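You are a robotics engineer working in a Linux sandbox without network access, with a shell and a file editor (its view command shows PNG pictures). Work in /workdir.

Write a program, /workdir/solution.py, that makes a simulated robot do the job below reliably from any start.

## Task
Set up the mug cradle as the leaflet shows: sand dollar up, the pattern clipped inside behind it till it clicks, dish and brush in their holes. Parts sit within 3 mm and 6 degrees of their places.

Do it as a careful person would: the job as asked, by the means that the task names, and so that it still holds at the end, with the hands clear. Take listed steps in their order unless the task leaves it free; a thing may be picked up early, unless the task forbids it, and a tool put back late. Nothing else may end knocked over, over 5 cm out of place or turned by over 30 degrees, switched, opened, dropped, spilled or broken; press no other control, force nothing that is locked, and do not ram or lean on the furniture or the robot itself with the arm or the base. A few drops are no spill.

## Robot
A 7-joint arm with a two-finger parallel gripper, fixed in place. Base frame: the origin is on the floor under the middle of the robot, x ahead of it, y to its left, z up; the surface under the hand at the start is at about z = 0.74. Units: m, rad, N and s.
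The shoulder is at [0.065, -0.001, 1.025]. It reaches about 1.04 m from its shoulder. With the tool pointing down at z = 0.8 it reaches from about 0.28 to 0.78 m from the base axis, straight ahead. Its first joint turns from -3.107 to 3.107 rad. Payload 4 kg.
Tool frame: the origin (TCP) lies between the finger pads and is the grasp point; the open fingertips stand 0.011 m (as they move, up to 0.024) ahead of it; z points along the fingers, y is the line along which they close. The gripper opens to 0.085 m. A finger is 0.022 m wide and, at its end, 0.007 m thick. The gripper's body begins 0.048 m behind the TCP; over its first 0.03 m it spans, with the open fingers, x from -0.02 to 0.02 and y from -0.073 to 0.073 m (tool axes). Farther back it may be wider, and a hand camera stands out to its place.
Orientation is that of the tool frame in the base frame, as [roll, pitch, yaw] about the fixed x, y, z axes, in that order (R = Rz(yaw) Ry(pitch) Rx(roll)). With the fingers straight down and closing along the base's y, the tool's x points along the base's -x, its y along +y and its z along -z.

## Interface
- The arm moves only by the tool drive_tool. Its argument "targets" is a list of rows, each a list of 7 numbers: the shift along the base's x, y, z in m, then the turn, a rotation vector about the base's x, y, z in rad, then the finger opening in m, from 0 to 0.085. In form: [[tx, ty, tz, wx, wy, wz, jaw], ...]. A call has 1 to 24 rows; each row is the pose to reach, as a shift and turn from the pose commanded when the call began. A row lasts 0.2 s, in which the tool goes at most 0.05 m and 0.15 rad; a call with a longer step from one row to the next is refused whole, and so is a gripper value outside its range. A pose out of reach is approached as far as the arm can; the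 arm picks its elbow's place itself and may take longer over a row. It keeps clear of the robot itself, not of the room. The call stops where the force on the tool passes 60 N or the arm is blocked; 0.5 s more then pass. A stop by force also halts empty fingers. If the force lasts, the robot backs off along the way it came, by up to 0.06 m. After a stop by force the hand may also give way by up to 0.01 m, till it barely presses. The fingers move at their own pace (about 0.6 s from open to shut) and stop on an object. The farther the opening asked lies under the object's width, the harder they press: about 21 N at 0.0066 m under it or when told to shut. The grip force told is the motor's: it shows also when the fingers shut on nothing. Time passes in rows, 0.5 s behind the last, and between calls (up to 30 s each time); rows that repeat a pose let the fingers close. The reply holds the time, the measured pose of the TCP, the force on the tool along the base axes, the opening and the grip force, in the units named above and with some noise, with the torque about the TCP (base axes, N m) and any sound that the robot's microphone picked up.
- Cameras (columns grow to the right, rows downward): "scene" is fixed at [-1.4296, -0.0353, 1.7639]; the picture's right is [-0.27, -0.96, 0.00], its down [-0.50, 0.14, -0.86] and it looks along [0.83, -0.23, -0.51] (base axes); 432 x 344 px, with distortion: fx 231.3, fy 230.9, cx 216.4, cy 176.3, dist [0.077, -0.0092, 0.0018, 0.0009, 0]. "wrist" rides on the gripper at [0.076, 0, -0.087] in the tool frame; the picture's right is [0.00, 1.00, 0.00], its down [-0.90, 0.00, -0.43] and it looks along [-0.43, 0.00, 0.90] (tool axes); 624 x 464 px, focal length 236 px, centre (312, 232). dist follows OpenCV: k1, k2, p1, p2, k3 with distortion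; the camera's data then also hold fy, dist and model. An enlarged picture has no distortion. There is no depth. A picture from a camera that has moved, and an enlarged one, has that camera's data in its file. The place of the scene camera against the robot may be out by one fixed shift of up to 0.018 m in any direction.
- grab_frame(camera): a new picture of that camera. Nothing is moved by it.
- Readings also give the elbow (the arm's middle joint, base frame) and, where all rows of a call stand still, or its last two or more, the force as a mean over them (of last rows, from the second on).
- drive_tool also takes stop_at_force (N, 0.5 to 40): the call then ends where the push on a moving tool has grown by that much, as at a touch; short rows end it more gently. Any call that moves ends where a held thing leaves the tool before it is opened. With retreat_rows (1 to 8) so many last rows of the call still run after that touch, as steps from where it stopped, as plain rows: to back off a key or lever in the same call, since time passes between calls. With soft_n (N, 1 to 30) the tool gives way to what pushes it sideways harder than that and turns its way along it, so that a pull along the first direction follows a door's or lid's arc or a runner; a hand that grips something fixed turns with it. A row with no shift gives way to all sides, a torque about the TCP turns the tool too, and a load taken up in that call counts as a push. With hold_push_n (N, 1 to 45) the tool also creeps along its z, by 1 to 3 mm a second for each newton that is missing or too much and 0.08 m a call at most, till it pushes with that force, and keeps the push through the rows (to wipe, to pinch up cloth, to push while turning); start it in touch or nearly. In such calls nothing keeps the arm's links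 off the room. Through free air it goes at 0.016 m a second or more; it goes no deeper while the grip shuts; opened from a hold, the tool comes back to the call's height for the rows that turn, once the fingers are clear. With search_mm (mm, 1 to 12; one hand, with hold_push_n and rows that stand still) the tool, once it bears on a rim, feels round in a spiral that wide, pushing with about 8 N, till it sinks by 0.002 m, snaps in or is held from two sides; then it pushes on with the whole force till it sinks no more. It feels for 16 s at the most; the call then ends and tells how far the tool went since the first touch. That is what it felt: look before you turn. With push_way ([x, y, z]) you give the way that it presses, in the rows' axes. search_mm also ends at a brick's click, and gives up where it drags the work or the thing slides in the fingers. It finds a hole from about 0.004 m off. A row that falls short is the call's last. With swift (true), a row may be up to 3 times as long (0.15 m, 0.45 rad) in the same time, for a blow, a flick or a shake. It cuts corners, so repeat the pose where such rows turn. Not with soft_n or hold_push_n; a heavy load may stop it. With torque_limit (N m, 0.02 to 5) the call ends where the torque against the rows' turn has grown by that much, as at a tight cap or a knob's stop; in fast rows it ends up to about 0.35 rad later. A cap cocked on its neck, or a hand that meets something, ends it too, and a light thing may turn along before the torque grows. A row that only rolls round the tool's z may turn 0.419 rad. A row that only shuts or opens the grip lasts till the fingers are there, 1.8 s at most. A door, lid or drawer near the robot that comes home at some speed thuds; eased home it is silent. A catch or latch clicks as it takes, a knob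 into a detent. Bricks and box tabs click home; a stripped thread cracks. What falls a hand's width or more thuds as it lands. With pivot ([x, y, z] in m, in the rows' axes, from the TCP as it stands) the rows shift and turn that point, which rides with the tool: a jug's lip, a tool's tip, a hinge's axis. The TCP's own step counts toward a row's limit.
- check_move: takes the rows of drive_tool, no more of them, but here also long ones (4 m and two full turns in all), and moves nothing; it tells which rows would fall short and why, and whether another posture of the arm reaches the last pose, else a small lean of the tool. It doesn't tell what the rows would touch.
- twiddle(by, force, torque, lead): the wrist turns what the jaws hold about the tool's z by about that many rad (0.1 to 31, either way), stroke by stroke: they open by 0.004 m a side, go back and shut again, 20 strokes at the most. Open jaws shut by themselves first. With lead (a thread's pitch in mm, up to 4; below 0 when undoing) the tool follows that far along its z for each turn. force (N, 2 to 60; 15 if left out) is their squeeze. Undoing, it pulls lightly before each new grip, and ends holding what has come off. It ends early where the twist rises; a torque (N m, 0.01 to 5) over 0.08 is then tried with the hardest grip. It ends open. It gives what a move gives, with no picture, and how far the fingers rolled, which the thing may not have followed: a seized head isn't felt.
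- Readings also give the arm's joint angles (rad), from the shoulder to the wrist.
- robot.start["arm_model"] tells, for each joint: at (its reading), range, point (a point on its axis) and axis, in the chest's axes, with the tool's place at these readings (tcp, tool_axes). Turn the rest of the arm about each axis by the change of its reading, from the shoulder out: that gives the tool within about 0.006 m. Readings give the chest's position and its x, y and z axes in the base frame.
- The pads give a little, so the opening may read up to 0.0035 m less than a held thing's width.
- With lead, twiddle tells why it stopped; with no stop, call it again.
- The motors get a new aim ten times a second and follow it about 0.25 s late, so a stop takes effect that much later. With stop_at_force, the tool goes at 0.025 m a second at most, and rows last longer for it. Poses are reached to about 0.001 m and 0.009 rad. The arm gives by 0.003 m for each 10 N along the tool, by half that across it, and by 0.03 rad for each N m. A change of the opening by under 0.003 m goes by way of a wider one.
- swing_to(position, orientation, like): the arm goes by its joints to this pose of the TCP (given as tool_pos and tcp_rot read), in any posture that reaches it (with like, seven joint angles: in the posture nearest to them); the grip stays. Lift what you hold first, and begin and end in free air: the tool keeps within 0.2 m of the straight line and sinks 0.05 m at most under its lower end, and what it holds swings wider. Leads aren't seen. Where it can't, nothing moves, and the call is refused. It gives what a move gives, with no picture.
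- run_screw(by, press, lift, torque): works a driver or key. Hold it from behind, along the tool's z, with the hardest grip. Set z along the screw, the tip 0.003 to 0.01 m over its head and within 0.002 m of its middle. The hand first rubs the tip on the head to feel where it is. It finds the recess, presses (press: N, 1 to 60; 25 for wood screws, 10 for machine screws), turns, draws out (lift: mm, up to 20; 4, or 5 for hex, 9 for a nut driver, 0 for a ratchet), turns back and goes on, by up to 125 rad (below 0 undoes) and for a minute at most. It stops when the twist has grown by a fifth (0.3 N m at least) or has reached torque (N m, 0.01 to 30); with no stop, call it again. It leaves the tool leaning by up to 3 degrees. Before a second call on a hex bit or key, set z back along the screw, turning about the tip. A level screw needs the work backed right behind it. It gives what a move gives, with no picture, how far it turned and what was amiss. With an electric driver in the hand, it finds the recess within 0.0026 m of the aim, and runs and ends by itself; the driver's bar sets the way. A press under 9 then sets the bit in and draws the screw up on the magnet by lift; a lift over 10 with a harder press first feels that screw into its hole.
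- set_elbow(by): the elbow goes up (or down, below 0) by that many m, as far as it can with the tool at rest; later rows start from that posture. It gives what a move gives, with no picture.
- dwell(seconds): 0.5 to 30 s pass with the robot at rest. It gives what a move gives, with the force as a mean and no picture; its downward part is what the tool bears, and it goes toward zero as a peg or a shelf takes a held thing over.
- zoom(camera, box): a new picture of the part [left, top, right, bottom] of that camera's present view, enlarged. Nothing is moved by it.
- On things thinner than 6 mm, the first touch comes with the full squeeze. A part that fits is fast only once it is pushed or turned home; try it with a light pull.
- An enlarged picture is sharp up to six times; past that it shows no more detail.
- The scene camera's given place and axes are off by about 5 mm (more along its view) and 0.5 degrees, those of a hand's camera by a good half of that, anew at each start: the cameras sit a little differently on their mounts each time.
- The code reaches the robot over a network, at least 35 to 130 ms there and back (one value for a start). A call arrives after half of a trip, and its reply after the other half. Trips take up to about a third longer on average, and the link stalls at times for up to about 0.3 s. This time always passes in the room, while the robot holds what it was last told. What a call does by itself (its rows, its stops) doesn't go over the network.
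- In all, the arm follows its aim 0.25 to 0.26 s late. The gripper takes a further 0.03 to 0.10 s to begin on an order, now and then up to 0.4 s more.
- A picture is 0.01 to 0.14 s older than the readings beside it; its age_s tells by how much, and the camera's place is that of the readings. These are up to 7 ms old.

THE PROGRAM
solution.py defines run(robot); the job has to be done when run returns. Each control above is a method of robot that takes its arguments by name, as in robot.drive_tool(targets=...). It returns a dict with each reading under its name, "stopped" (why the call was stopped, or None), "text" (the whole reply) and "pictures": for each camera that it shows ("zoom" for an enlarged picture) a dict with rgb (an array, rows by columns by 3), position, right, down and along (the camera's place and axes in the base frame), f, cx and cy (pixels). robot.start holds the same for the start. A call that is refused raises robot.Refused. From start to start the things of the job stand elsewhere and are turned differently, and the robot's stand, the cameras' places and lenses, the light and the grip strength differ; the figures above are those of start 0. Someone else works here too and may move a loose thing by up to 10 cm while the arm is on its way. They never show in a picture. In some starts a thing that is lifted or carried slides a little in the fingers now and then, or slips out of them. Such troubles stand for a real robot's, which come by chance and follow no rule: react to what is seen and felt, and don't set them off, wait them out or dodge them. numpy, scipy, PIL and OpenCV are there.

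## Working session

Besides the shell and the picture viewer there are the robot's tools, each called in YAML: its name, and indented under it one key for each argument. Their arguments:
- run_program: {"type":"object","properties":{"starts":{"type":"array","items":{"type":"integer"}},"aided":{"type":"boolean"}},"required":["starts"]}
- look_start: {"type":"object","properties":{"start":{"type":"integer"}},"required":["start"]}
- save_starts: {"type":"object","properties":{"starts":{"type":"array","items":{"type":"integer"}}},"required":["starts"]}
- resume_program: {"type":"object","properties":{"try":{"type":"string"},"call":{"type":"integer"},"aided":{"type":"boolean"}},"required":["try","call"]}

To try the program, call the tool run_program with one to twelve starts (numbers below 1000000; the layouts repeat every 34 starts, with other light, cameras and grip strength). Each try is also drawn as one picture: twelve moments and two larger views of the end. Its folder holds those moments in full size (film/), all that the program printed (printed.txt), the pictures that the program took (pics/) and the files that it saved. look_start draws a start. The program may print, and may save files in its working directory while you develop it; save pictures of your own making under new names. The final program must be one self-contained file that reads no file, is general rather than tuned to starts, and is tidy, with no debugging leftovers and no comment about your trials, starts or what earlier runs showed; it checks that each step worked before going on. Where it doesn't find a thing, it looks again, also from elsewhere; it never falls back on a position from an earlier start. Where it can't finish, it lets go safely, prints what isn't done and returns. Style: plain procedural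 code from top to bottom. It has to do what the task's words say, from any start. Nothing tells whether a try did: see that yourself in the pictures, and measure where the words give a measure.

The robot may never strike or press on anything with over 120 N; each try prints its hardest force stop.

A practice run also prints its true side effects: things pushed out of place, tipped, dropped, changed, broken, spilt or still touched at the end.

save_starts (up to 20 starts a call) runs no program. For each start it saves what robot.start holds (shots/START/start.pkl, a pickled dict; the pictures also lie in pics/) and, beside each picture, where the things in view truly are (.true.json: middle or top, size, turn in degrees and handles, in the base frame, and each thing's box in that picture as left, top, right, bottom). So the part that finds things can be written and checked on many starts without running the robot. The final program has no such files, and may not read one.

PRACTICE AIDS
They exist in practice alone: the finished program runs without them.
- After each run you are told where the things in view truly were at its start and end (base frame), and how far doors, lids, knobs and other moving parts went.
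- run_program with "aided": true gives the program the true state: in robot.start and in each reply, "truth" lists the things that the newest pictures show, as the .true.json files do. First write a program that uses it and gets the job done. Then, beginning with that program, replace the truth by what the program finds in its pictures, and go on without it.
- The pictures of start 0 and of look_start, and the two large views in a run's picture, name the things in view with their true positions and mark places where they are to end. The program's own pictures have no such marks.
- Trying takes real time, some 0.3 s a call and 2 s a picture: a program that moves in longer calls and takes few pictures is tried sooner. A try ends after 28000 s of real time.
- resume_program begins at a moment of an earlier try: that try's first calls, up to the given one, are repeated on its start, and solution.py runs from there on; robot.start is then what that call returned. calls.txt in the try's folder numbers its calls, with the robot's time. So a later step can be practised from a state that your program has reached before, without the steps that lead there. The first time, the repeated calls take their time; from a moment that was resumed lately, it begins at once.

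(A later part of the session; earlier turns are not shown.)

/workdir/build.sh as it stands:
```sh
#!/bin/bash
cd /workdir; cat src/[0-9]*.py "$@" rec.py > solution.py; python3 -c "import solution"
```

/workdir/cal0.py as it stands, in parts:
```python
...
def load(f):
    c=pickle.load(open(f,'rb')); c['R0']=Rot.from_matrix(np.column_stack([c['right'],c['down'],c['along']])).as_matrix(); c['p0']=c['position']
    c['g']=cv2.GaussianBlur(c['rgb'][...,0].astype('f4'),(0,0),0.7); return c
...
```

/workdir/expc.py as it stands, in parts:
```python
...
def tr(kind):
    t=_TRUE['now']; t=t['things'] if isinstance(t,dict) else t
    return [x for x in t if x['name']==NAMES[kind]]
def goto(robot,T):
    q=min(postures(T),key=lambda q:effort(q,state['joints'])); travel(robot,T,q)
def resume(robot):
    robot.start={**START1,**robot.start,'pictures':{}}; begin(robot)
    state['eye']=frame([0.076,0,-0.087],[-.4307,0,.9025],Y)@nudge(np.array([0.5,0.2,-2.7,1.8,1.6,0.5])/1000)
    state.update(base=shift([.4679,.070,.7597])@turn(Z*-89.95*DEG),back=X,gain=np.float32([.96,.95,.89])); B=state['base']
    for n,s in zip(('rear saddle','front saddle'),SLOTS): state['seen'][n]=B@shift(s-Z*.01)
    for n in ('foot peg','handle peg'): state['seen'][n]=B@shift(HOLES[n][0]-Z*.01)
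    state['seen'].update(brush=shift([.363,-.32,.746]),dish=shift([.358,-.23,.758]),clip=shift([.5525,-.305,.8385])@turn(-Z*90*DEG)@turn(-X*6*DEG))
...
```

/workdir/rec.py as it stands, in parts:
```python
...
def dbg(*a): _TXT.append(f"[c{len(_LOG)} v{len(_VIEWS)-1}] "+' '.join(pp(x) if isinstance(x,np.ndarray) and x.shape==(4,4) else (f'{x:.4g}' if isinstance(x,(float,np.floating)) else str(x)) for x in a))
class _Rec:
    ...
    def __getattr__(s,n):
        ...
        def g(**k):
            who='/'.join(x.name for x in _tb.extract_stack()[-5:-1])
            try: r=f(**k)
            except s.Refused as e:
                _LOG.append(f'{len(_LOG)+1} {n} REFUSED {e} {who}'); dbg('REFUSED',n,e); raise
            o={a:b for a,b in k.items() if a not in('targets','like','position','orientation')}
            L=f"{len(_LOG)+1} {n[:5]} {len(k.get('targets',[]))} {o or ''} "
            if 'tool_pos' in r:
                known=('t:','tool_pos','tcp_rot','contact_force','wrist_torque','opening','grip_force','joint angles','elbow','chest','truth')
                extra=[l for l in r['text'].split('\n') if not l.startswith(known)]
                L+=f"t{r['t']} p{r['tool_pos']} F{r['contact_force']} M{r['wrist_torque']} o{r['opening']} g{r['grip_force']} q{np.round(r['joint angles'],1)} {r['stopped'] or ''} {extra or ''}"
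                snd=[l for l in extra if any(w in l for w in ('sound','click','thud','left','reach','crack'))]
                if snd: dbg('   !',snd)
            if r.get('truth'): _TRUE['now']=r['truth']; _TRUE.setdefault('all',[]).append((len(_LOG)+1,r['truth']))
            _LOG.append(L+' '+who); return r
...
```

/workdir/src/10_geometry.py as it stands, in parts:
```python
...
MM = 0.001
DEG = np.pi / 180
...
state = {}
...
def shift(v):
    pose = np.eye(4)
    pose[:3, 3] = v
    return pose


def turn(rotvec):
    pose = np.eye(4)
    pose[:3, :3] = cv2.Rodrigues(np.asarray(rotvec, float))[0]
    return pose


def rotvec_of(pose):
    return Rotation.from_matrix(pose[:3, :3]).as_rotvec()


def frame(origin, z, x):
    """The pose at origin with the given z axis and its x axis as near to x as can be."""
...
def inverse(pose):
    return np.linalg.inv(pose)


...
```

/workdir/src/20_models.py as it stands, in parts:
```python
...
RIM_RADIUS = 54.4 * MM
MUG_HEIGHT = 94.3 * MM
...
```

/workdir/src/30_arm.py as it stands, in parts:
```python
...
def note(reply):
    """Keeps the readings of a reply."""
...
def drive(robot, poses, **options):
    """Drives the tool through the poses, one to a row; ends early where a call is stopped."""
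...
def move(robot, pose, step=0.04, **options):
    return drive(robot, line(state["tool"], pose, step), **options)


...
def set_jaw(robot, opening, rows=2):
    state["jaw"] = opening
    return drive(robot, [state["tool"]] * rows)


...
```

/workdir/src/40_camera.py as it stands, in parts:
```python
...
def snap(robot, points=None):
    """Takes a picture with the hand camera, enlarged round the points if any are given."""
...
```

```bash
cd /workdir; ls runs/011*/film runs/011*/pics | head -60; cat runs/011*/dbg.txt | cut -c1-330; ls pics
```

```text
runs/011_start1/film:
00_161s.png
01_161s.png
02_170s.png
03_170s.png
04_180s.png
05_180s.png
06_191s.png
07_191s.png
08_203s.png
09_203s.png
10_206s.png
11_206s.png

runs/011_start1/pics:
141_wrist.json
141_wrist.png
151_wrist.json
151_wrist.png
154_wrist.json
154_wrist.png
156_wrist.json
156_wrist.png
158_wrist.json
158_wrist.png
160_wrist.json
160_wrist.png
162_wrist.json
162_wrist.png
165_wrist.json
165_wrist.png
167_wrist.json
167_wrist.png
169_wrist.json
169_wrist.png
171_wrist.json
171_wrist.png
173_wrist.json
173_wrist.png
175_wrist.json
175_wrist.png
177_wrist.json
177_wrist.png
180_wrist.json
180_wrist.png
183_wrist.json
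183_wrist.png
[c9 v0] [('fro', [0.476, 0.106, 0.837], 83), ('pat', [0.457, 0.071, 0.891], 80)]
[c12 v1] 1 [-0.1  0.2  1.1] [ 0.5 -0.   0.1] [0.24, -0.24, -1.55] [('fro', [0.476, 0.106, 0.837], 82), ('pat', [0.456, 0.086, 0.89], 83)] [[0.468, 0.07, 0.75]]
[c14 v2] 0 [0.1 0.1 0.1] [0.4 0.  0.1] [-0.08, -0.3, -0.85] [('not', [0.456, 0.123, 0.784], 1), ('fro', [0.476, 0.107, 0.837], 82), ('pat', [0.456, 0.087, 0.89], 83)] [[0.468, 0.07, 0.75]]
[c16 v3] -1 [ 0.3  0.7 -0.6] [0.3 0.  0.1] [0.42, -1.22, 1.53] [('not', [0.456, 0.123, 0.784], 1), ('fro', [0.476, 0.107, 0.837], 82), ('pat', [0.456, 0.087, 0.89], 83)] [[0.468, 0.07, 0.75]]
[c18 v4] -2 [ 0.2  0.7 -1. ] [0.3 0.  0.1] [0.21, -1.52, 2.49] [('not', [0.456, 0.123, 0.784], 1), ('fro', [0.476, 0.108, 0.837], 82), ('pat', [0.456, 0.088, 0.89], 83)] [[0.468, 0.07, 0.75]]
[c20 v5] -3 [ 0.   0.1 -2.2] [ 0.3 -0.   0.1] [-0.1, -2.23, 3.13] [('not', [0.456, 0.124, 0.784], 2), ('fro', [0.476, 0.109, 0.837], 82), ('pat', [0.456, 0.089, 0.89], 83)] [[0.468, 0.07, 0.75]]
[c22 v6] -4 [-0.2 -0.2 -2.9] [ 0.3 -0.   0.1] [0.17, -1.74, 3.06] [('not', [0.456, 0.124, 0.784], 3), ('fro', [0.476, 0.11, 0.838], 82), ('pat', [0.456, 0.09, 0.89], 83)] [[0.468, 0.07, 0.75]]
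[c24 v7] -5 [-0.1 -0.5 -4.3] [0.3 0.  0.2] [0.2, -2.04, 3.3] [('not', [0.456, 0.125, 0.784], 5), ('fro', [0.476, 0.111, 0.838], 82), ('pat', [0.456, 0.092, 0.89], 83)] [[0.468, 0.07, 0.75]]
[c26 v8] -6 [-0.3 -0.5 -5.2] [ 0.2 -0.1 -0.2] [0.23, -1.75, 3.04] [('not', [0.456, 0.125, 0.784], 6), ('fro', [0.476, 0.112, 0.838], 82), ('pat', [0.456, 0.092, 0.89], 83)] [[0.468, 0.07, 0.75]]
[c28 v9] -7 [-0.1 -0.8 -6.1] [ 0.2 -0.1 -0.2] [-0.12, -1.89, 3.51] [('not', [0.456, 0.125, 0.784], 7), ('fro', [0.476, 0.113, 0.838], 82), ('pat', [0.456, 0.093, 0.89], 83)] [[0.468, 0.07, 0.75]]
[c30 v10] -8 [-0.5 -0.8 -7. ] [ 0.2 -0.1 -0.2] [-0.37, -3.02, 5.23] [('not', [0.456, 0.126, 0.784], 7), ('fro', [0.476, 0.114, 0.838], 82), ('pat', [0.457, 0.094, 0.89], 83)] [[0.468, 0.07, 0.75]]
[c32 v11] -10 [-0.3 -1.3 -8.6] [ 0.2 -0.2 -0.3] [-0.51, -3.82, 5.84] [('not', [0.456, 0.126, 0.784], 8), ('fro', [0.476, 0.115, 0.838], 81), ('pat', [0.457, 0.096, 0.891], 83)] [[0.468, 0.07, 0.75]]
[c34 v12] -12 [ -0.1  -1.6 -10.1] [ 0.3 -0.1 -0.3] [-0.74, -4.13, 5.55] [('not', [0.456, 0.126, 0.784], 8), ('fro', [0.476, 0.116, 0.838], 81), ('pat', [0.456, 0.097, 0.891], 83)] [[0.468, 0.07, 0.75]]
[c34 v12] ['stopped', 'text', 't', 'tool_pos', 'tcp_rot', 'contact_force', 'mean force', 'wrist_torque', 'opening', 'grip_force', 'joint angles', 'elbow', "joints allow a turn about the tool's z of", 'chest position', 'chest axes', 'truth', 'pictures']
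[c36 v13] [-0.4  1.7  2.7] [('not', [0.456, 0.069, 0.784], 3), ('fro', [0.477, 0.109, 0.839], 85), ('pat', [0.456, 0.083, 0.889], 83)]
[c39 v14] [('fro', [0.476, 0.11, 0.837], 83), ('pat', [0.456, 0.089, 0.889], 83)]
a.png
b.png
s0.png
w0.png
w1.png
w2.png
```

View /workdir/runs/011_start1/film.png

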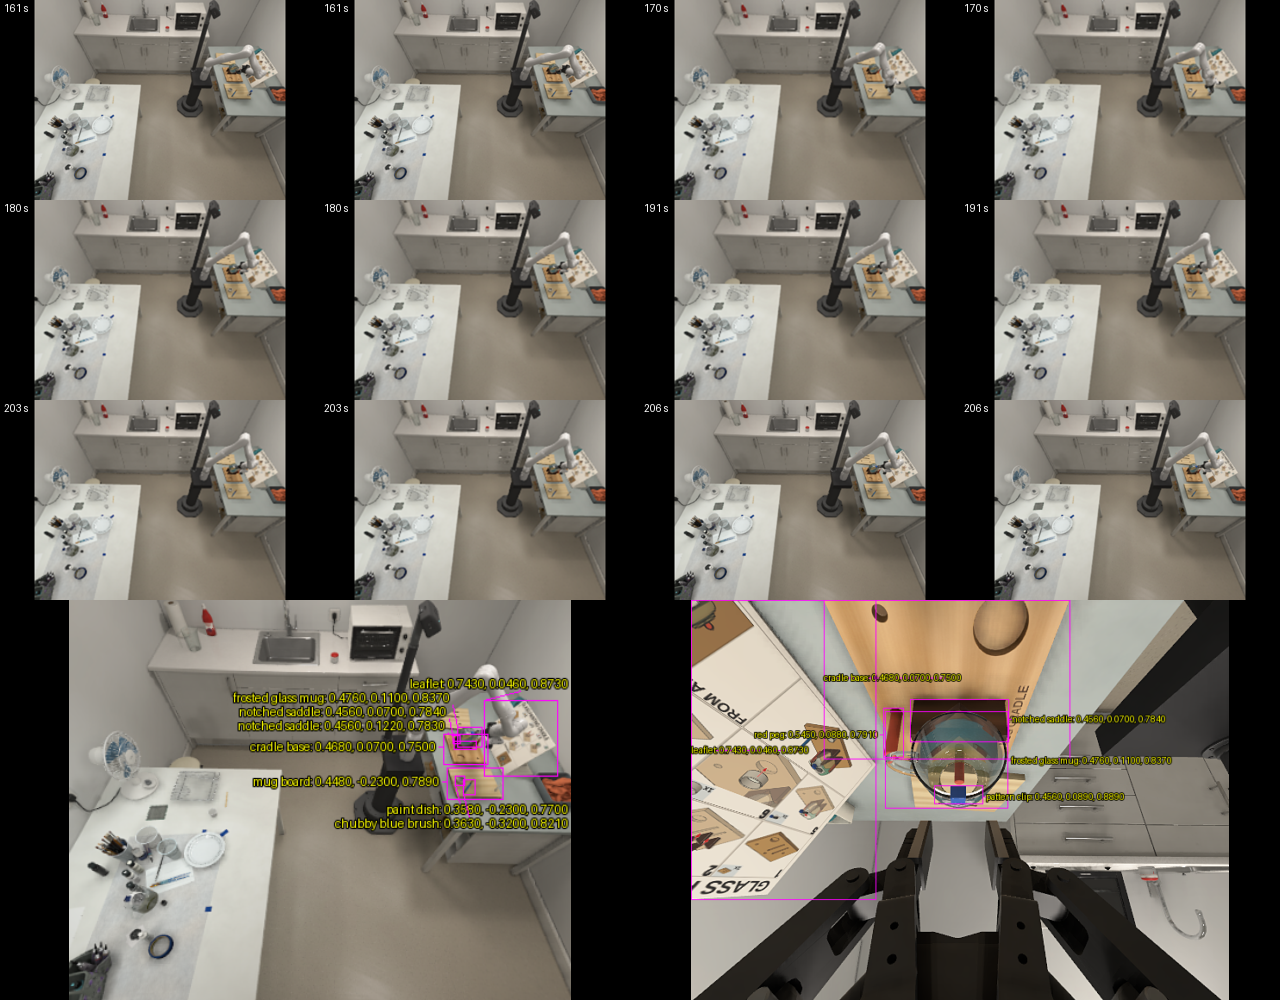

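```bash
cd /workdir && ls runs; for d in runs/00[1-3]*; do echo $d; ls $d $d/pics | tr '\n' ' '; echo; done; cat mont.py; python3 - <<'E'
import json
t=json.load(open('/workdir/shots/1/pics/000_wrist.true.json'))
for k,v in t.items():
    if k=='things':
        for x in v: print(x)
    else: print(k,v)
E
```

```text
003_start1
004_start1
005_start1
006_start1
007_start1
008_start1
009_start1
010_start1
011_start1
runs/003_start1
runs/003_start1: pics  runs/003_start1/pics: 000_scene.json 000_scene.png 000_wrist.json 000_wrist.png 
import sys
from PIL import Image
def mont(out,files,cols,w,rot=0):
    ims=[Image.open(f).convert('RGB') for f in files]
    if rot: ims=[i.rotate(rot,expand=True) for i in ims]
    ims=[i.resize((w,int(i.height*w/i.width)),Image.LANCZOS) for i in ims]
    h=max(i.height for i in ims); rows=-(-len(ims)//cols)
    W=Image.new('RGB',(w*cols,h*rows))
    for k,i in enumerate(ims): W.paste(i,(w*(k%cols),h*(k//cols)))
    W.save(out)
if __name__=='__main__':
    mont(sys.argv[1],sys.argv[5:],int(sys.argv[2]),int(sys.argv[3]),int(sys.argv[4]))
time_s 0.0
{'name': 'cradle base', 'centre': [0.468, 0.07, 0.75], 'size': [0.27, 0.21, 0.02], 'yaw': -90.0, 'tilt': 0, 'foot_top_z': [0.74, 0.76], 'box': [391, 103, 605, 235]}
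{'name': 'notched saddle', 'centre': [0.459, 0.465, 0.779], 'size': [0.012, 0.12, 0.067], 'yaw': -99.0, 'tilt': 0, 'foot_top_z': [0.746, 0.813]}
{'name': 'notched saddle', 'centre': [0.45, 0.405, 0.779], 'size': [0.012, 0.12, 0.067], 'yaw': -99.0, 'tilt': 0, 'foot_top_z': [0.746, 0.813]}
{'name': 'frosted glass mug', 'centre': [0.461, -0.181, 0.805], 'size': [0.153, 0.112, 0.094], 'yaw': -70.0, 'tilt': 0, 'foot_top_z': [0.758, 0.852], 'box': [277, 145, 390, 233]}
{'name': 'paint dish', 'centre': [0.358, -0.23, 0.77], 'size': [0.05, 0.05, 0.024], 'yaw': -90.0, 'tilt': 0, 'foot_top_z': [0.758, 0.782], 'box': [280, 75, 317, 118]}
{'name': 'chubby blue brush', 'centre': [0.363, -0.32, 0.821], 'size': [0.012, 0.012, 0.15], 'yaw': -90.0, 'tilt': 0, 'foot_top_z': [0.746, 0.896], 'box': [190, 89, 241, 108]}
{'name': 'pattern clip', 'centre': [0.555, -0.305, 0.816], 'size': [0.056, 0.024, 0.08], 'yaw': -90.0, 'tilt': 6, 'foot_top_z': [0.775, 0.857], 'box': [232, 231, 272, 258]}
{'name': 'mug board', 'centre': [0.448, -0.23, 0.789], 'size': [0.24, 0.27, 0.098], 'yaw': -90.0, 'tilt': 0, 'foot_top_z': [0.74, 0.838], 'box': [209, 60, 388, 248]}
{'name': 'leaflet', 'centre': [0.743, 0.046, 0.873], 'size': [0.42, 0.193, 0.265], 'yaw': -88.0, 'tilt': 0, 'foot_top_z': [0.74, 1.005], 'box': [334, 262, 624, 464]}
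```

```bash
cd /workdir && ls -la pics runs runs/004*/ runs/005*/ | head -90; ls runs/004*/pics runs/005*/pics | tr '\n' ' '; df -h /workdir | tail -1
```

```text
pics:
total 16184
drwxr-xr-x 2 agent agent    4096 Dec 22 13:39 .
drwxr-xr-x 7 agent agent    4096 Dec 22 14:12 ..
-rw-r--r-- 1 agent agent 1345521 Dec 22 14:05 a.png
-rw-r--r-- 1 agent agent  693148 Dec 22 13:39 b.png
-rw-r--r-- 1 agent agent 2349421 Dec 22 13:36 s0.png
-rw-r--r-- 1 agent agent 4201796 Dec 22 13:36 w0.png
-rw-r--r-- 1 agent agent 4265966 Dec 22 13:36 w1.png
-rw-r--r-- 1 agent agent 3695888 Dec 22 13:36 w2.png

runs:
total 44
drwxr-xr-x 11 agent agent 4096 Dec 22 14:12 .
drwxr-xr-x  7 agent agent 4096 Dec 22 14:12 ..
drwxr-xr-x  3 agent agent 4096 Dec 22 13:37 003_start1
drwxr-xr-x  4 agent agent 4096 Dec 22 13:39 004_start1
drwxr-xr-x  4 agent agent 4096 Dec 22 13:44 005_start1
drwxr-xr-x  4 agent agent 4096 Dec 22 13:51 006_start1
drwxr-xr-x  4 agent agent 4096 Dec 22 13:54 007_start1
drwxr-xr-x  4 agent agent 4096 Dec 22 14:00 008_start1
drwxr-xr-x  4 agent agent 4096 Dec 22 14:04 009_start1
drwxr-xr-x  4 agent agent 4096 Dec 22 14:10 010_start1
drwxr-xr-x  4 agent agent 4096 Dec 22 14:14 011_start1

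runs/004_start1/:
total 43180
drwxr-xr-x  4 agent agent    4096 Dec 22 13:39 .
drwxr-xr-x 11 agent agent    4096 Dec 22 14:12 ..
-rw-r--r--  1 agent agent  869128 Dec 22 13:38 base.pkl
-rw-r--r--  1 agent agent  348633 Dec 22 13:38 base.png
-rw-r--r--  1 agent agent  869128 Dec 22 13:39 basez.pkl
-rw-r--r--  1 agent agent  298435 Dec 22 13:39 basez.png
-rw-r--r--  1 agent agent    1020 Jan  1  1970 calls.txt
-rw-r--r--  1 agent agent  869128 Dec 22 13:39 clip0.pkl
-rw-r--r--  1 agent agent  321748 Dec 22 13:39 clip0.png
-rw-r--r--  1 agent agent  869128 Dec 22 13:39 clip0z.pkl
-rw-r--r--  1 agent agent  260236 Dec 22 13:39 clip0z.png
-rw-r--r--  1 agent agent  869128 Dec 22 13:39 clip1.pkl
-rw-r--r--  1 agent agent  334055 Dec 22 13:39 clip1.png
-rw-r--r--  1 agent agent  869128 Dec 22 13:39 clip1z.pkl
-rw-r--r--  1 agent agent  276844 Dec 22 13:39 clip1z.png
-rw-r--r--  1 agent agent  869128 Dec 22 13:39 clip2.pkl
-rw-r--r--  1 agent agent  347322 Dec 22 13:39 clip2.png
-rw-r--r--  1 agent agent  869128 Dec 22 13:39 clip2z.pkl
-rw-r--r--  1 agent agent  270716 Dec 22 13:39 clip2z.png
-rw-r--r--  1 agent agent  869128 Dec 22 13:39 clip3.pkl
-rw-r--r--  1 agent agent  343123 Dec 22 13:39 clip3.png
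-rw-r--r--  1 agent agent  869128 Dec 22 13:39 clip3z.pkl
-rw-r--r--  1 agent agent  273194 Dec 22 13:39 clip3z.png
drwxr-xr-x  2 agent agent    4096 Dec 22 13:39 film
-rw-r--r--  1 agent agent 1027975 Jan  1  1970 film.png
-rw-r--r--  1 agent agent  869128 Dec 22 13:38 l00.pkl
-rw-r--r--  1 agent agent  341518 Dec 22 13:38 l00.png
-rw-r--r--  1 agent agent  869128 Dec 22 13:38 l01.pkl
-rw-r--r--  1 agent agent  336003 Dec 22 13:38 l01.png
-rw-r--r--  1 agent agent  869128 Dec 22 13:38 l02.pkl
-rw-r--r--  1 agent agent  333514 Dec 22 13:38 l02.png
-rw-r--r--  1 agent agent  869128 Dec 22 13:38 l10.pkl
-rw-r--r--  1 agent agent  359530 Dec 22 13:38 l10.png
-rw-r--r--  1 agent agent  869128 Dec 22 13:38 l11.pkl
-rw-r--r--  1 agent agent  359759 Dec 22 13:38 l11.png
-rw-r--r--  1 agent agent  869128 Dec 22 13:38 l12.pkl
-rw-r--r--  1 agent agent  344799 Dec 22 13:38 l12.png
-rw-r--r--  1 agent agent  869128 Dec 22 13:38 l20.pkl
-rw-r--r--  1 agent agent  349232 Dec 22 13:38 l20.png
-rw-r--r--  1 agent agent  869128 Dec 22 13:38 l21.pkl
-rw-r--r--  1 agent agent  351158 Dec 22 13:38 l21.png
-rw-r--r--  1 agent agent  869128 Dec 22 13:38 l22.pkl
-rw-r--r--  1 agent agent  340513 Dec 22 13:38 l22.png
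-rw-r--r--  1 agent agent  869128 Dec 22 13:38 leaf.pkl
-rw-r--r--  1 agent agent  327979 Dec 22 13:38 leaf.png
-rw-r--r--  1 agent agent  869128 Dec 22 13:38 leaf_all.pkl
-rw-r--r--  1 agent agent  338525 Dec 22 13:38 leaf_all.png
-rw-r--r--  1 agent agent  869128 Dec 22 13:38 lz00.pkl
-rw-r--r--  1 agent agent  331053 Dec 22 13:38 lz00.png
-rw-r--r--  1 agent agent  869128 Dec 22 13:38 lz01.pkl
-rw-r--r--  1 agent agent  330353 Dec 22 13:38 lz01.png
-rw-r--r--  1 agent agent  869128 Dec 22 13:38 lz02.pkl
-rw-r--r--  1 agent agent  323695 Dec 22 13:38 lz02.png
-rw-r--r--  1 agent agent  869128 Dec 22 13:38 lz10.pkl
-rw-r--r--  1 agent agent  334693 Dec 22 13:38 lz10.png
-rw-r--r--  1 agent agent  869128 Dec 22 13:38 lz11.pkl
-rw-r--r--  1 agent agent  342762 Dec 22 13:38 lz11.png
-rw-r--r--  1 agent agent  869128 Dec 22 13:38 lz12.pkl
-rw-r--r--  1 agent agent  308746 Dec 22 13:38 lz12.png
-rw-r--r--  1 agent agent  869128 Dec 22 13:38 lz20.pkl
-rw-r--r--  1 agent agent  315352 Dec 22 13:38 lz20.png
-rw-r--r--  1 agent agent  869128 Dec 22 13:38 lz21.pkl
-rw-r--r--  1 agent agent  317733 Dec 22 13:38 lz21.png
runs/004_start1/pics: 000_scene.json 000_scene.png 000_wrist.json 000_wrist.png 002_wrist.json 002_wrist.png 003_zoom.json 003_zoom.png 005_wrist.json 005_wrist.png 006_zoom.json 006_zoom.png 009_wrist.json 009_wrist.png 010_zoom.json 010_zoom.png 012_wrist.json 012_wrist.png 013_zoom.json 013_zoom.png 015_wrist.json 015_wrist.png 016_zoom.json 016_zoom.png 019_wrist.json 019_wrist.png 020_zoom.json 020_zoom.png 022_wrist.json 022_wrist.png 023_zoom.json 023_zoom.png 026_wrist.json 026_wrist.png 027_zoom.json 027_zoom.png 029_wrist.json 029_wrist.png 030_zoom.json 030_zoom.png 032_wrist.json 032_wrist.png 033_zoom.json 033_zoom.png 036_wrist.json 036_wrist.png 037_zoom.json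 037_zoom.png 039_wrist.json 039_wrist.png 040_zoom.json 040_zoom.png 044_wrist.json 044_wrist.png 045_zoom.json 045_zoom.png 048_wrist.json 048_wrist.png 049_zoom.json 049_zoom.png 051_wrist.json 051_wrist.png 052_zoom.json 052_zoom.png 053_zoom.json 053_zoom.png 056_wrist.json 056_wrist.png 057_zoom.json 057_zoom.png 060_wrist.json 060_wrist.png 061_zoom.json 061_zoom.png 062_zoom.json 062_zoom.png  runs/005_start1/pics: 000_scene.json 000_scene.png 000_wrist.json 000_wrist.png 004_zoom.json 004_zoom.png 005_wrist.json 005_wrist.png 008_zoom.json 008_zoom.png 014_zoom.json 014_zoom.png 019_zoom.json 019_zoom.png 024_zoom.json 024_zoom.png 029_zoom.json 029_zoom.png 034_zoom.json 034_zoom.png 039_zoom.json 039_zoom.png 044_zoom.json 044_zoom.png 049_zoom.json 049_zoom.png 054_zoom.json 054_zoom.png 059_zoom.json 059_zoom.png 064_zoom.json 064_zoom.png 069_zoom.json 069_zoom.png 074_zoom.json 074_zoom.png 079_zoom.json 079_zoom.png 084_zoom.json 084_zoom.png /dev/vda        252G  1.6G   80G   2% /
```

```bash
cd /workdir && ls runs/004*/*.png | tr '\n' ' '; python3 mont.py pics/a.png 3 600 0 runs/004*/lz*.png
```

```text
runs/004_start1/base.png runs/004_start1/basez.png runs/004_start1/clip0.png runs/004_start1/clip0z.png runs/004_start1/clip1.png runs/004_start1/clip1z.png runs/004_start1/clip2.png runs/004_start1/clip2z.png runs/004_start1/clip3.png runs/004_start1/clip3z.png runs/004_start1/film.png runs/004_start1/l00.png runs/004_start1/l01.png runs/004_start1/l02.png runs/004_start1/l10.png runs/004_start1/l11.png runs/004_start1/l12.png runs/004_start1/l20.png runs/004_start1/l21.png runs/004_start1/l22.png runs/004_start1/leaf.png runs/004_start1/leaf_all.png runs/004_start1/lz00.png runs/004_start1/lz01.png runs/004_start1/lz02.png runs/004_start1/lz10.png runs/004_start1/lz11.png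 runs/004_start1/lz12.png runs/004_start1/lz20.png runs/004_start1/lz21.png runs/004_start1/lz22.png runs/004_start1/mb.png runs/004_start1/mbz.png runs/004_start1/mug1z.png runs/004_start1/mug3z.png runs/004_start1/parts.png runs/004_start1/partsz.png 
```

View /workdir/pics/a.png

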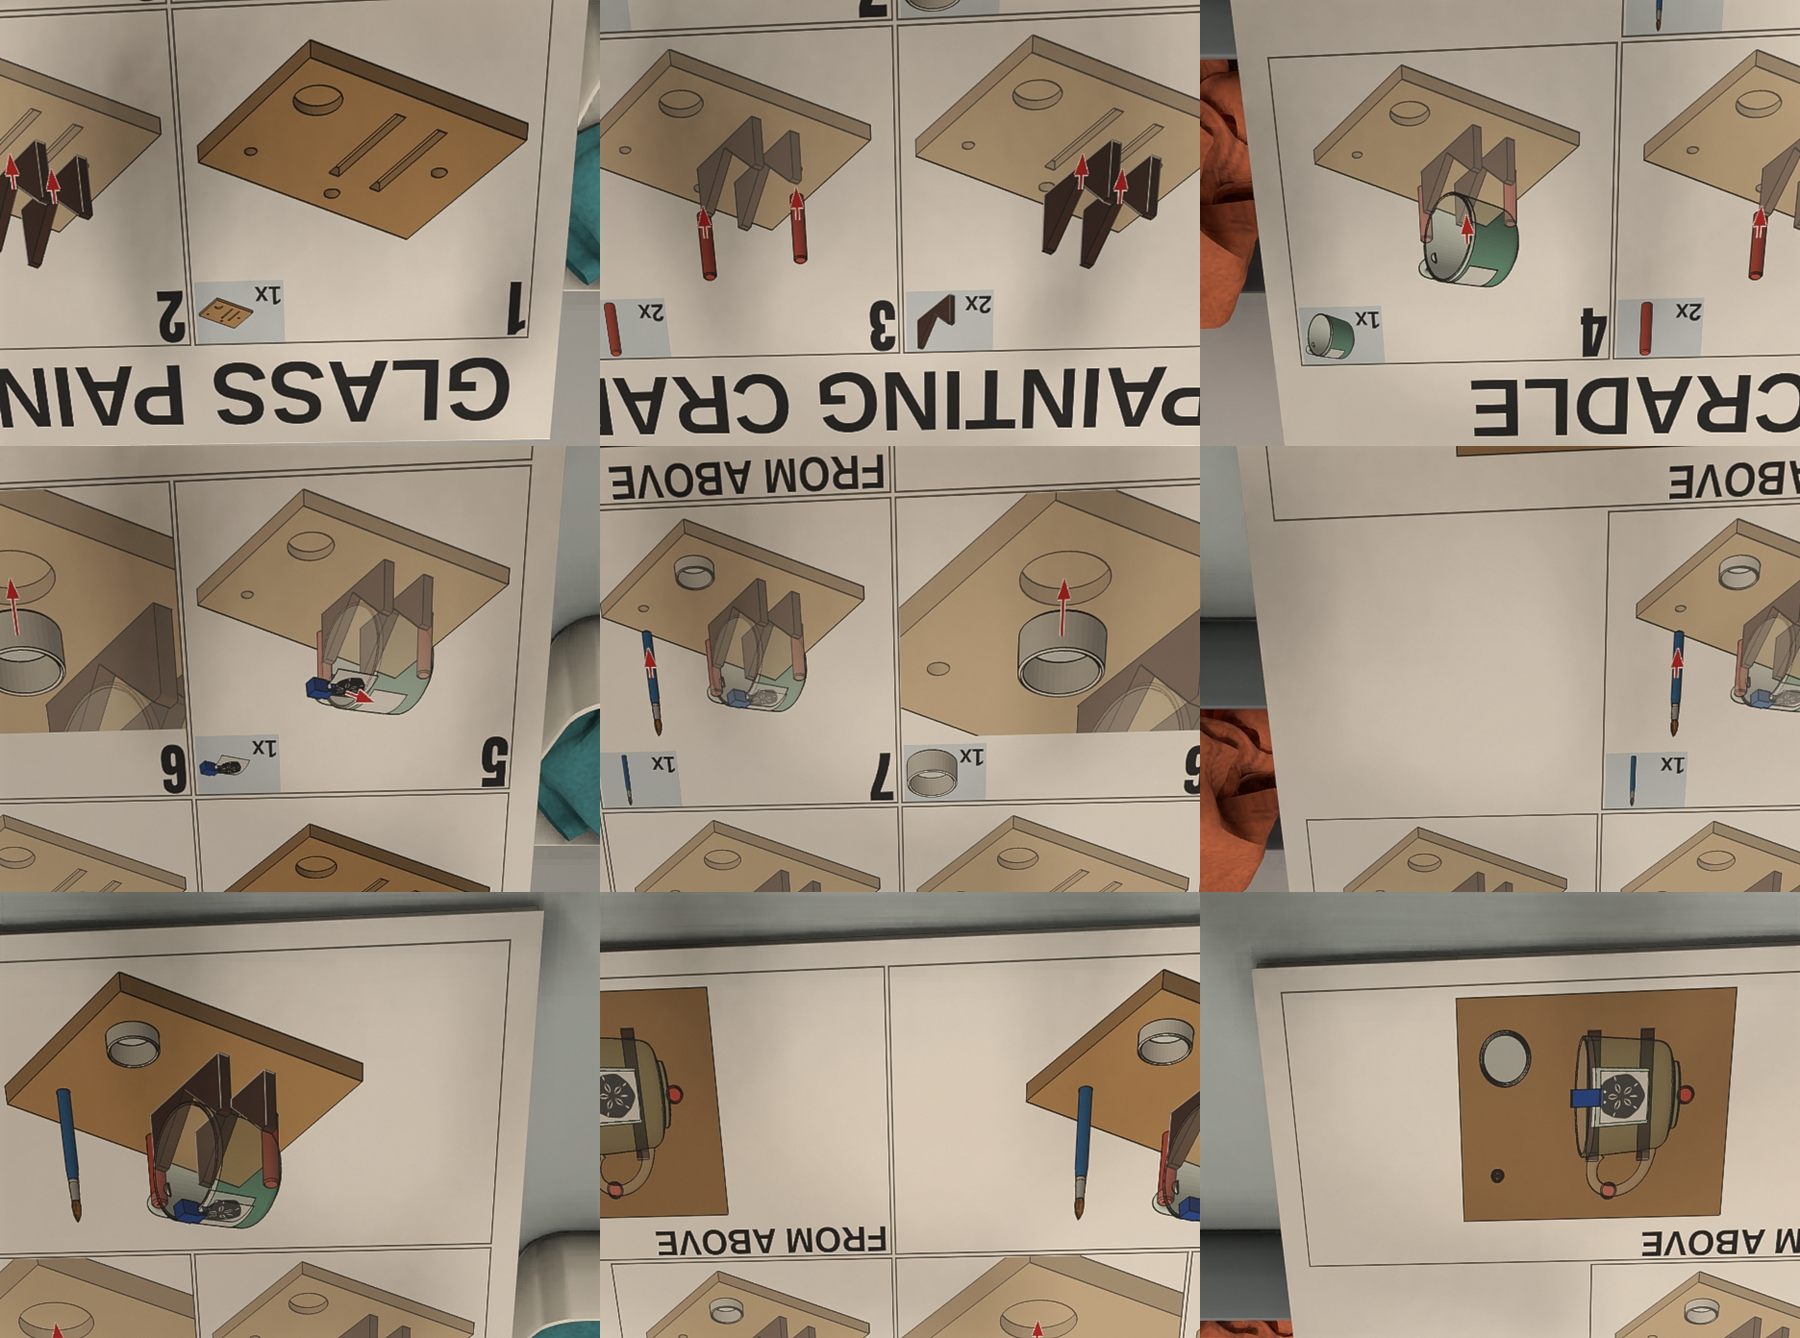

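```bash
cd /workdir && python3 - <<'E'
s=open('rec.py').read()
s=s.replace("""            if r.get('truth'):""","""            elif any(w in r['text'] for w in ('sound','click','thud','heard')): dbg('   !!',r['text'][:300])
            if r.get('truth'):""")
s=s.replace("'elbow','chest','truth')","'elbow','chest','truth','joints allow')")
open('rec.py','w').write(s)
E
cat > exp7.py <<'E'
def tt(): return [(x['name'][:3],x['centre'],x['tilt'],x['yaw'],x['foot_top_z']) for x in _TRUE['now'] if x['name'][:3] in('pat','fro') or (x['tilt'] and x['name'][:3] in ('red','not'))]
def run(robot):
    resume(robot); B=state['base']; state['seen'].pop('clip'); M=shift([.4681,-.1998,.758])@turn(Z*110*DEG); state['seen']['mug']=M
    C=shift([.5533,-.3047,.8384])@turn(-Z*90*DEG)@turn(-X*5.7*DEG); G=frame([0,0,0.026],-Z,Y); state['jaw']=0.04
    goto(robot,C@G@shift(-Z*0.06))
    move(robot,C@G,0.015); set_jaw(robot,0); state['grip']=inverse(state['tool'])@C; state['held']='clip'
    move(robot,shift(Z*0.015)@state['tool'],0.005); move(robot,shift(Z*0.07)@state['tool'],0.03)
    K=M@shift([0,RIM_RADIUS,MUG_HEIGHT])@turn(Z*np.pi); G=turn(X*3*DEG)@inverse(state['grip'])
    goto(robot,K@shift([0,0.003,0.08])@G)
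    move(robot,K@shift([0,0.0,0.016])@G,0.015); dbg(robot.grab_frame(camera='wrist')['text'][:300]); dbg(tt())
    move(robot,K@shift([0,0.0,0.006])@G,0.003)
    G=inverse(state['grip']); P=state['tool']
    for z in (5,4,3,2,1,0,-1,-2,-3,-4,-5,-6,-7,-8):
        Q=K@shift([0,0,z*MM])@G
        r=note(robot.drive_tool(targets=[np.r_[Q[:3,3]-P[:3,3],rotvec_of(Q@inverse(P)),0].tolist()]*6)); P=Q
        if z%2==0: snap(robot)
        dbg(z,inverse(K)@state['tool']@state['grip'],r.get('mean force'),tt() if z%2==0 else '')
        if np.linalg.norm(state['force'])>22: break
    dbg(r['text'][:900])
    for z in (-2,0,2,4,6,9,13):
        Q=K@shift([0,0,z*MM])@G
        r=note(robot.drive_tool(targets=[np.r_[Q[:3,3]-P[:3,3],rotvec_of(Q@inverse(P)),0].tolist()]*6)); P=Q
        snap(robot); dbg(z,inverse(K)@state['tool']@state['grip'],r.get('mean force'),tt())
    move(robot,K@G,0.003,stop_at_force=5)
    set_jaw(robot,0.035); move(robot,state['tool']@shift(-Z*0.08),0.02); state['held']=None; snap(robot); dbg(tt())
    state['jaw']=0; P=state['seen'].pop('foot peg'); G=frame([0,0,0.083+0.024],-Z,Y)
    goto(robot,shift(Z*0.03)@P@G); move(robot,shift(-Z*0.003)@P@G,0.005,stop_at_force=5)
    for f in (20,40):
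        drive(robot,[state['tool']]*6,hold_push_n=f); dbg(inverse(P@G)@state['tool'],state['force'])
    move(robot,shift(Z*0.05)@P@G); snap(robot); dbg(tr('peg'))
E
./build.sh expc.py exp7.py
```

```text
(no output)
```

resume_program:
  try: "006_start1"
  call: 83
  aided: true

```text
start 1: the program ran to its end; ended at 195 s after 55 calls; force stops 0; side effects: none; picture: runs/012_start1/film.png
truly, at the start (base frame, m): cradle base middle [0.468, 0.07, 0.75], turned -90.0 degrees; notched saddle middle [0.459, 0.465, 0.779], turned -99.0 degrees; notched saddle middle [0.45, 0.405, 0.779], turned -99.0 degrees; frosted glass mug middle [0.461, -0.181, 0.805], turned -70.0 degrees; paint dish middle [0.358, -0.23, 0.77], turned -90.0 degrees; chubby blue brush middle [0.363, -0.32, 0.821], turned -90.0 degrees; pattern clip middle [0.555, -0.305, 0.816], turned -90.0 degrees; mug board middle [0.448, -0.23, 0.789], turned -90.0 degrees; leaflet middle [0.743, 0.046, 0.873], turned -88.0 degrees
truly, at the end (base frame, m): cradle base middle [0.468, 0.07, 0.75], turned -90.0 degrees; notched saddle middle [0.456, 0.122, 0.783], turned -90.0 degrees; red peg middle [0.456, 0.162, 0.791], turned -89.0 degrees; notched saddle middle [0.456, 0.07, 0.783], turned -90.0 degrees; red peg middle [0.545, 0.088, 0.791], turned -89.0 degrees; frosted glass mug middle [0.461, -0.18, 0.805], turned -70.0 degrees; paint dish middle [0.358, -0.23, 0.77], turned -90.0 degrees; chubby blue brush middle [0.363, -0.32, 0.821], turned -90.0 degrees; cradle parts board middle [0.449, 0.395, 0.749], turned -99.0 degrees; leaflet middle [0.743, 0.046, 0.873], turned -88.0 degrees; mug board middle [0.448, -0.23, 0.789], turned -90.0 degrees
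```

```bash
cd /workdir; cat runs/012*/dbg.txt | cut -c1-300
```

```text
[c9 v-1] taken
[c9 v-1] [('fro', [0.461, -0.181, 0.805], 0, -70.0, [0.758, 0.852]), ('pat', [0.421, -0.216, 0.847], 3, -69.0, [0.806, 0.888])]
[c11 v-1] 5 [0.3 0.3 5. ] [ 0.3 -0.1 -0.1] [0.18, -0.14, 0.03] 
[c13 v0] 4 [-0.   0.3  4. ] [ 0.3 -0.1 -0.1] [0.02, -0.07, -0.13] [('fro', [0.461, -0.181, 0.805], 0, -70.0, [0.758, 0.852]), ('pat', [0.421, -0.215, 0.834], 1, -70.0, [0.794, 0.875])]
[c14 v0] 3 [0.5 0.4 2.9] [ 0.3 -0.1 -0.1] [0.06, -0.57, -0.12] 
[c16 v1] 2 [0.2 0.5 2.3] [ 0.3 -0.1 -0.1] [0.17, 0.22, -0.16] [('fro', [0.461, -0.181, 0.805], 0, -70.0, [0.758, 0.852]), ('pat', [0.421, -0.216, 0.832], 1, -70.0, [0.792, 0.873])]
[c17 v1] 1 [ 0.2 -0.3  1.4] [ 0.3 -0.1 -0.1] [0.29, -0.12, 1.73] 
[c19 v2] 0 [ 0.6 -0.4  1.1] [ 0.2 -0.2 -0.1] [-0.5, -0.09, 4.47] [('fro', [0.461, -0.181, 0.805], 1, -71.0, [0.758, 0.853]), ('pat', [0.421, -0.216, 0.832], 1, -70.0, [0.792, 0.872])]
[c20 v2] -1 [ 0.6 -0.3  1.1] [ 0.3 -0.2 -0.1] [-0.37, 0.04, 4.22] 
[c22 v3] -2 [ 0.5 -0.2  1. ] [ 0.3 -0.4 -0.1] [-0.63, -0.37, 6.67] [('fro', [0.461, -0.181, 0.805], 1, -71.0, [0.758, 0.853]), ('pat', [0.421, -0.216, 0.832], 1, -70.0, [0.791, 0.872])]
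[c23 v3] -3 [ 0.8 -0.2  0.9] [ 0.  -0.4 -0.1] [-1.2, 0.13, 8.71] 
[c25 v4] -4 [ 0.7 -0.5  0.8] [-0.1 -0.4 -0.1] [-1.68, -0.18, 10.42] [('fro', [0.461, -0.181, 0.805], 1, -70.0, [0.758, 0.853]), ('pat', [0.421, -0.217, 0.831], 0, -70.0, [0.791, 0.871])]
[c26 v4] -5 [ 1.1 -0.3 -0. ] [ 0.  -0.4 -0.1] [-2.18, 0.26, 11.04] 
[c28 v5] -6 [ 1.2 -0.3 -0.1] [ 0.  -0.4 -0.1] [-2.59, 0.06, 12.77] [('fro', [0.461, -0.181, 0.805], 1, -70.0, [0.758, 0.853]), ('pat', [0.421, -0.217, 0.83], 1, -70.0, [0.791, 0.87])]
[c29 v5] -7 [ 1.2 -0.3 -0.1] [ 0.  -0.4 -0.1] [-3.14, 0.47, 14.86] 
[c31 v6] -8 [ 1.4 -0.4 -0.2] [ 0.  -0.4 -0.1] [-3.71, 0.35, 16.92] [('fro', [0.461, -0.181, 0.806], 1, -70.0, [0.757, 0.854]), ('pat', [0.421, -0.217, 0.83], 1, -70.0, [0.79, 0.87])]
[c31 v6] t: 167.1
tool_pos: [0.4166, -0.2187, 0.8781]
tcp_rot: [3.136, -0.002, 0.346]
contact_force: [-3.4, -0.2, 16.5]
mean force: [-3.71, 0.35, 16.92]
wrist_torque: [0.05, 0.0, 0.03]
opening: 0.0161
grip_force: 25.7
joint angles: [-0.562, 0.461, -0.012, 1.861, 0.009, 0.817, 0.89]
elbow: [0.2149, -0.105, 1.4024]
joints allow a turn about the tool's z of: [5.061, -3.316]
chest position: [-0.0004, 0.0001, 1.0248]
chest axes: [[1.0, 0.0, 0.0003], [0.0, 1.0, -0.0001], [-0.0003, 0.0001, 1.0]]
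[c33 v7] -2 [ 1.2 -0.4 -0.1] [-0.2 -0.4 -0.1] [-0.12, -0.32, 4.85] [('fro', [0.461, -0.181, 0.806], 1, -70.0, [0.757, 0.854]), ('pat', [0.421, -0.217, 0.83], 1, -70.0, [0.79, 0.87])]
[c35 v8] 0 [ 0.6 -0.3  0.2] [-0.3 -0.4 -0.2] [0.35, -1.23, 0.32] [('fro', [0.461, -0.181, 0.805], 1, -71.0, [0.757, 0.854]), ('pat', [0.421, -0.216, 0.83], 1, -70.0, [0.79, 0.87])]
[c37 v9] 2 [ 0.4 -0.5  0.3] [-0.4 -0.  -0.1] [-0.22, 0.16, -2.17] [('fro', [0.46, -0.18, 0.805], 1, -70.0, [0.758, 0.853]), ('pat', [0.42, -0.216, 0.831], 1, -70.0, [0.791, 0.871])]
[c39 v10] 4 [ 0.4 -0.4  2.3] [-0.5 -0.1 -0.1] [-0.08, 0.05, -3.33] [('fro', [0.46, -0.18, 0.807], 0, -70.0, [0.76, 0.854]), ('pat', [0.42, -0.216, 0.832], 0, -70.0, [0.793, 0.872])]
[c41 v11] 6 [ 0.4 -0.8  4.2] [-0.5 -0.1 -0.1] [0.11, 0.31, -3.26] [('fro', [0.46, -0.181, 0.809], 0, -70.0, [0.761, 0.856]), ('pat', [0.42, -0.216, 0.834], 0, -70.0, [0.795, 0.874])]
[c43 v12] 9 [ 0.4 -0.6  7.8] [-0.5 -0.1 -0.1] [-0.11, 0.17, -3.26] [('fro', [0.46, -0.181, 0.812], 0, -70.0, [0.765, 0.86]), ('pat', [0.42, -0.217, 0.838], 0, -70.0, [0.798, 0.878])]
[c45 v13] 13 [ 0.1 -1.1 11.9] [-0.5 -0.1 -0.1] [-0.2, 0.03, -3.44] [('fro', [0.459, -0.181, 0.816], 1, -70.0, [0.768, 0.864]), ('pat', [0.42, -0.216, 0.842], 0, -70.0, [0.802, 0.882])]
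[c49 v14] [('fro', [0.461, -0.18, 0.805], 0, -70.0, [0.758, 0.852]), ('pat', [0.421, -0.216, 0.831], 0, -70.0, [0.791, 0.87])]
[c52 v14] [2.2 0.2 0. ] [0.5 0.2 0.2] [-1.4 -1.9 19.4]
[c53 v14] [ 4.4 -1.2 -0.1] [0.5 0.7 0.2] [-3.9 -2.1 40. ]
[c55 v15] [{'name': 'red peg', 'centre': [0.456, 0.162, 0.791], 'size': [0.016, 0.016, 0.083], 'yaw': -89.0, 'tilt': 0, 'foot_top_z': [0.75, 0.833]}, {'name': 'red peg', 'centre': [0.545, 0.088, 0.791], 'size': [0.016, 0.016, 0.083], 'yaw': -89.0, 'tilt': 0, 'foot_top_z': [0.75, 0.833]}]
```

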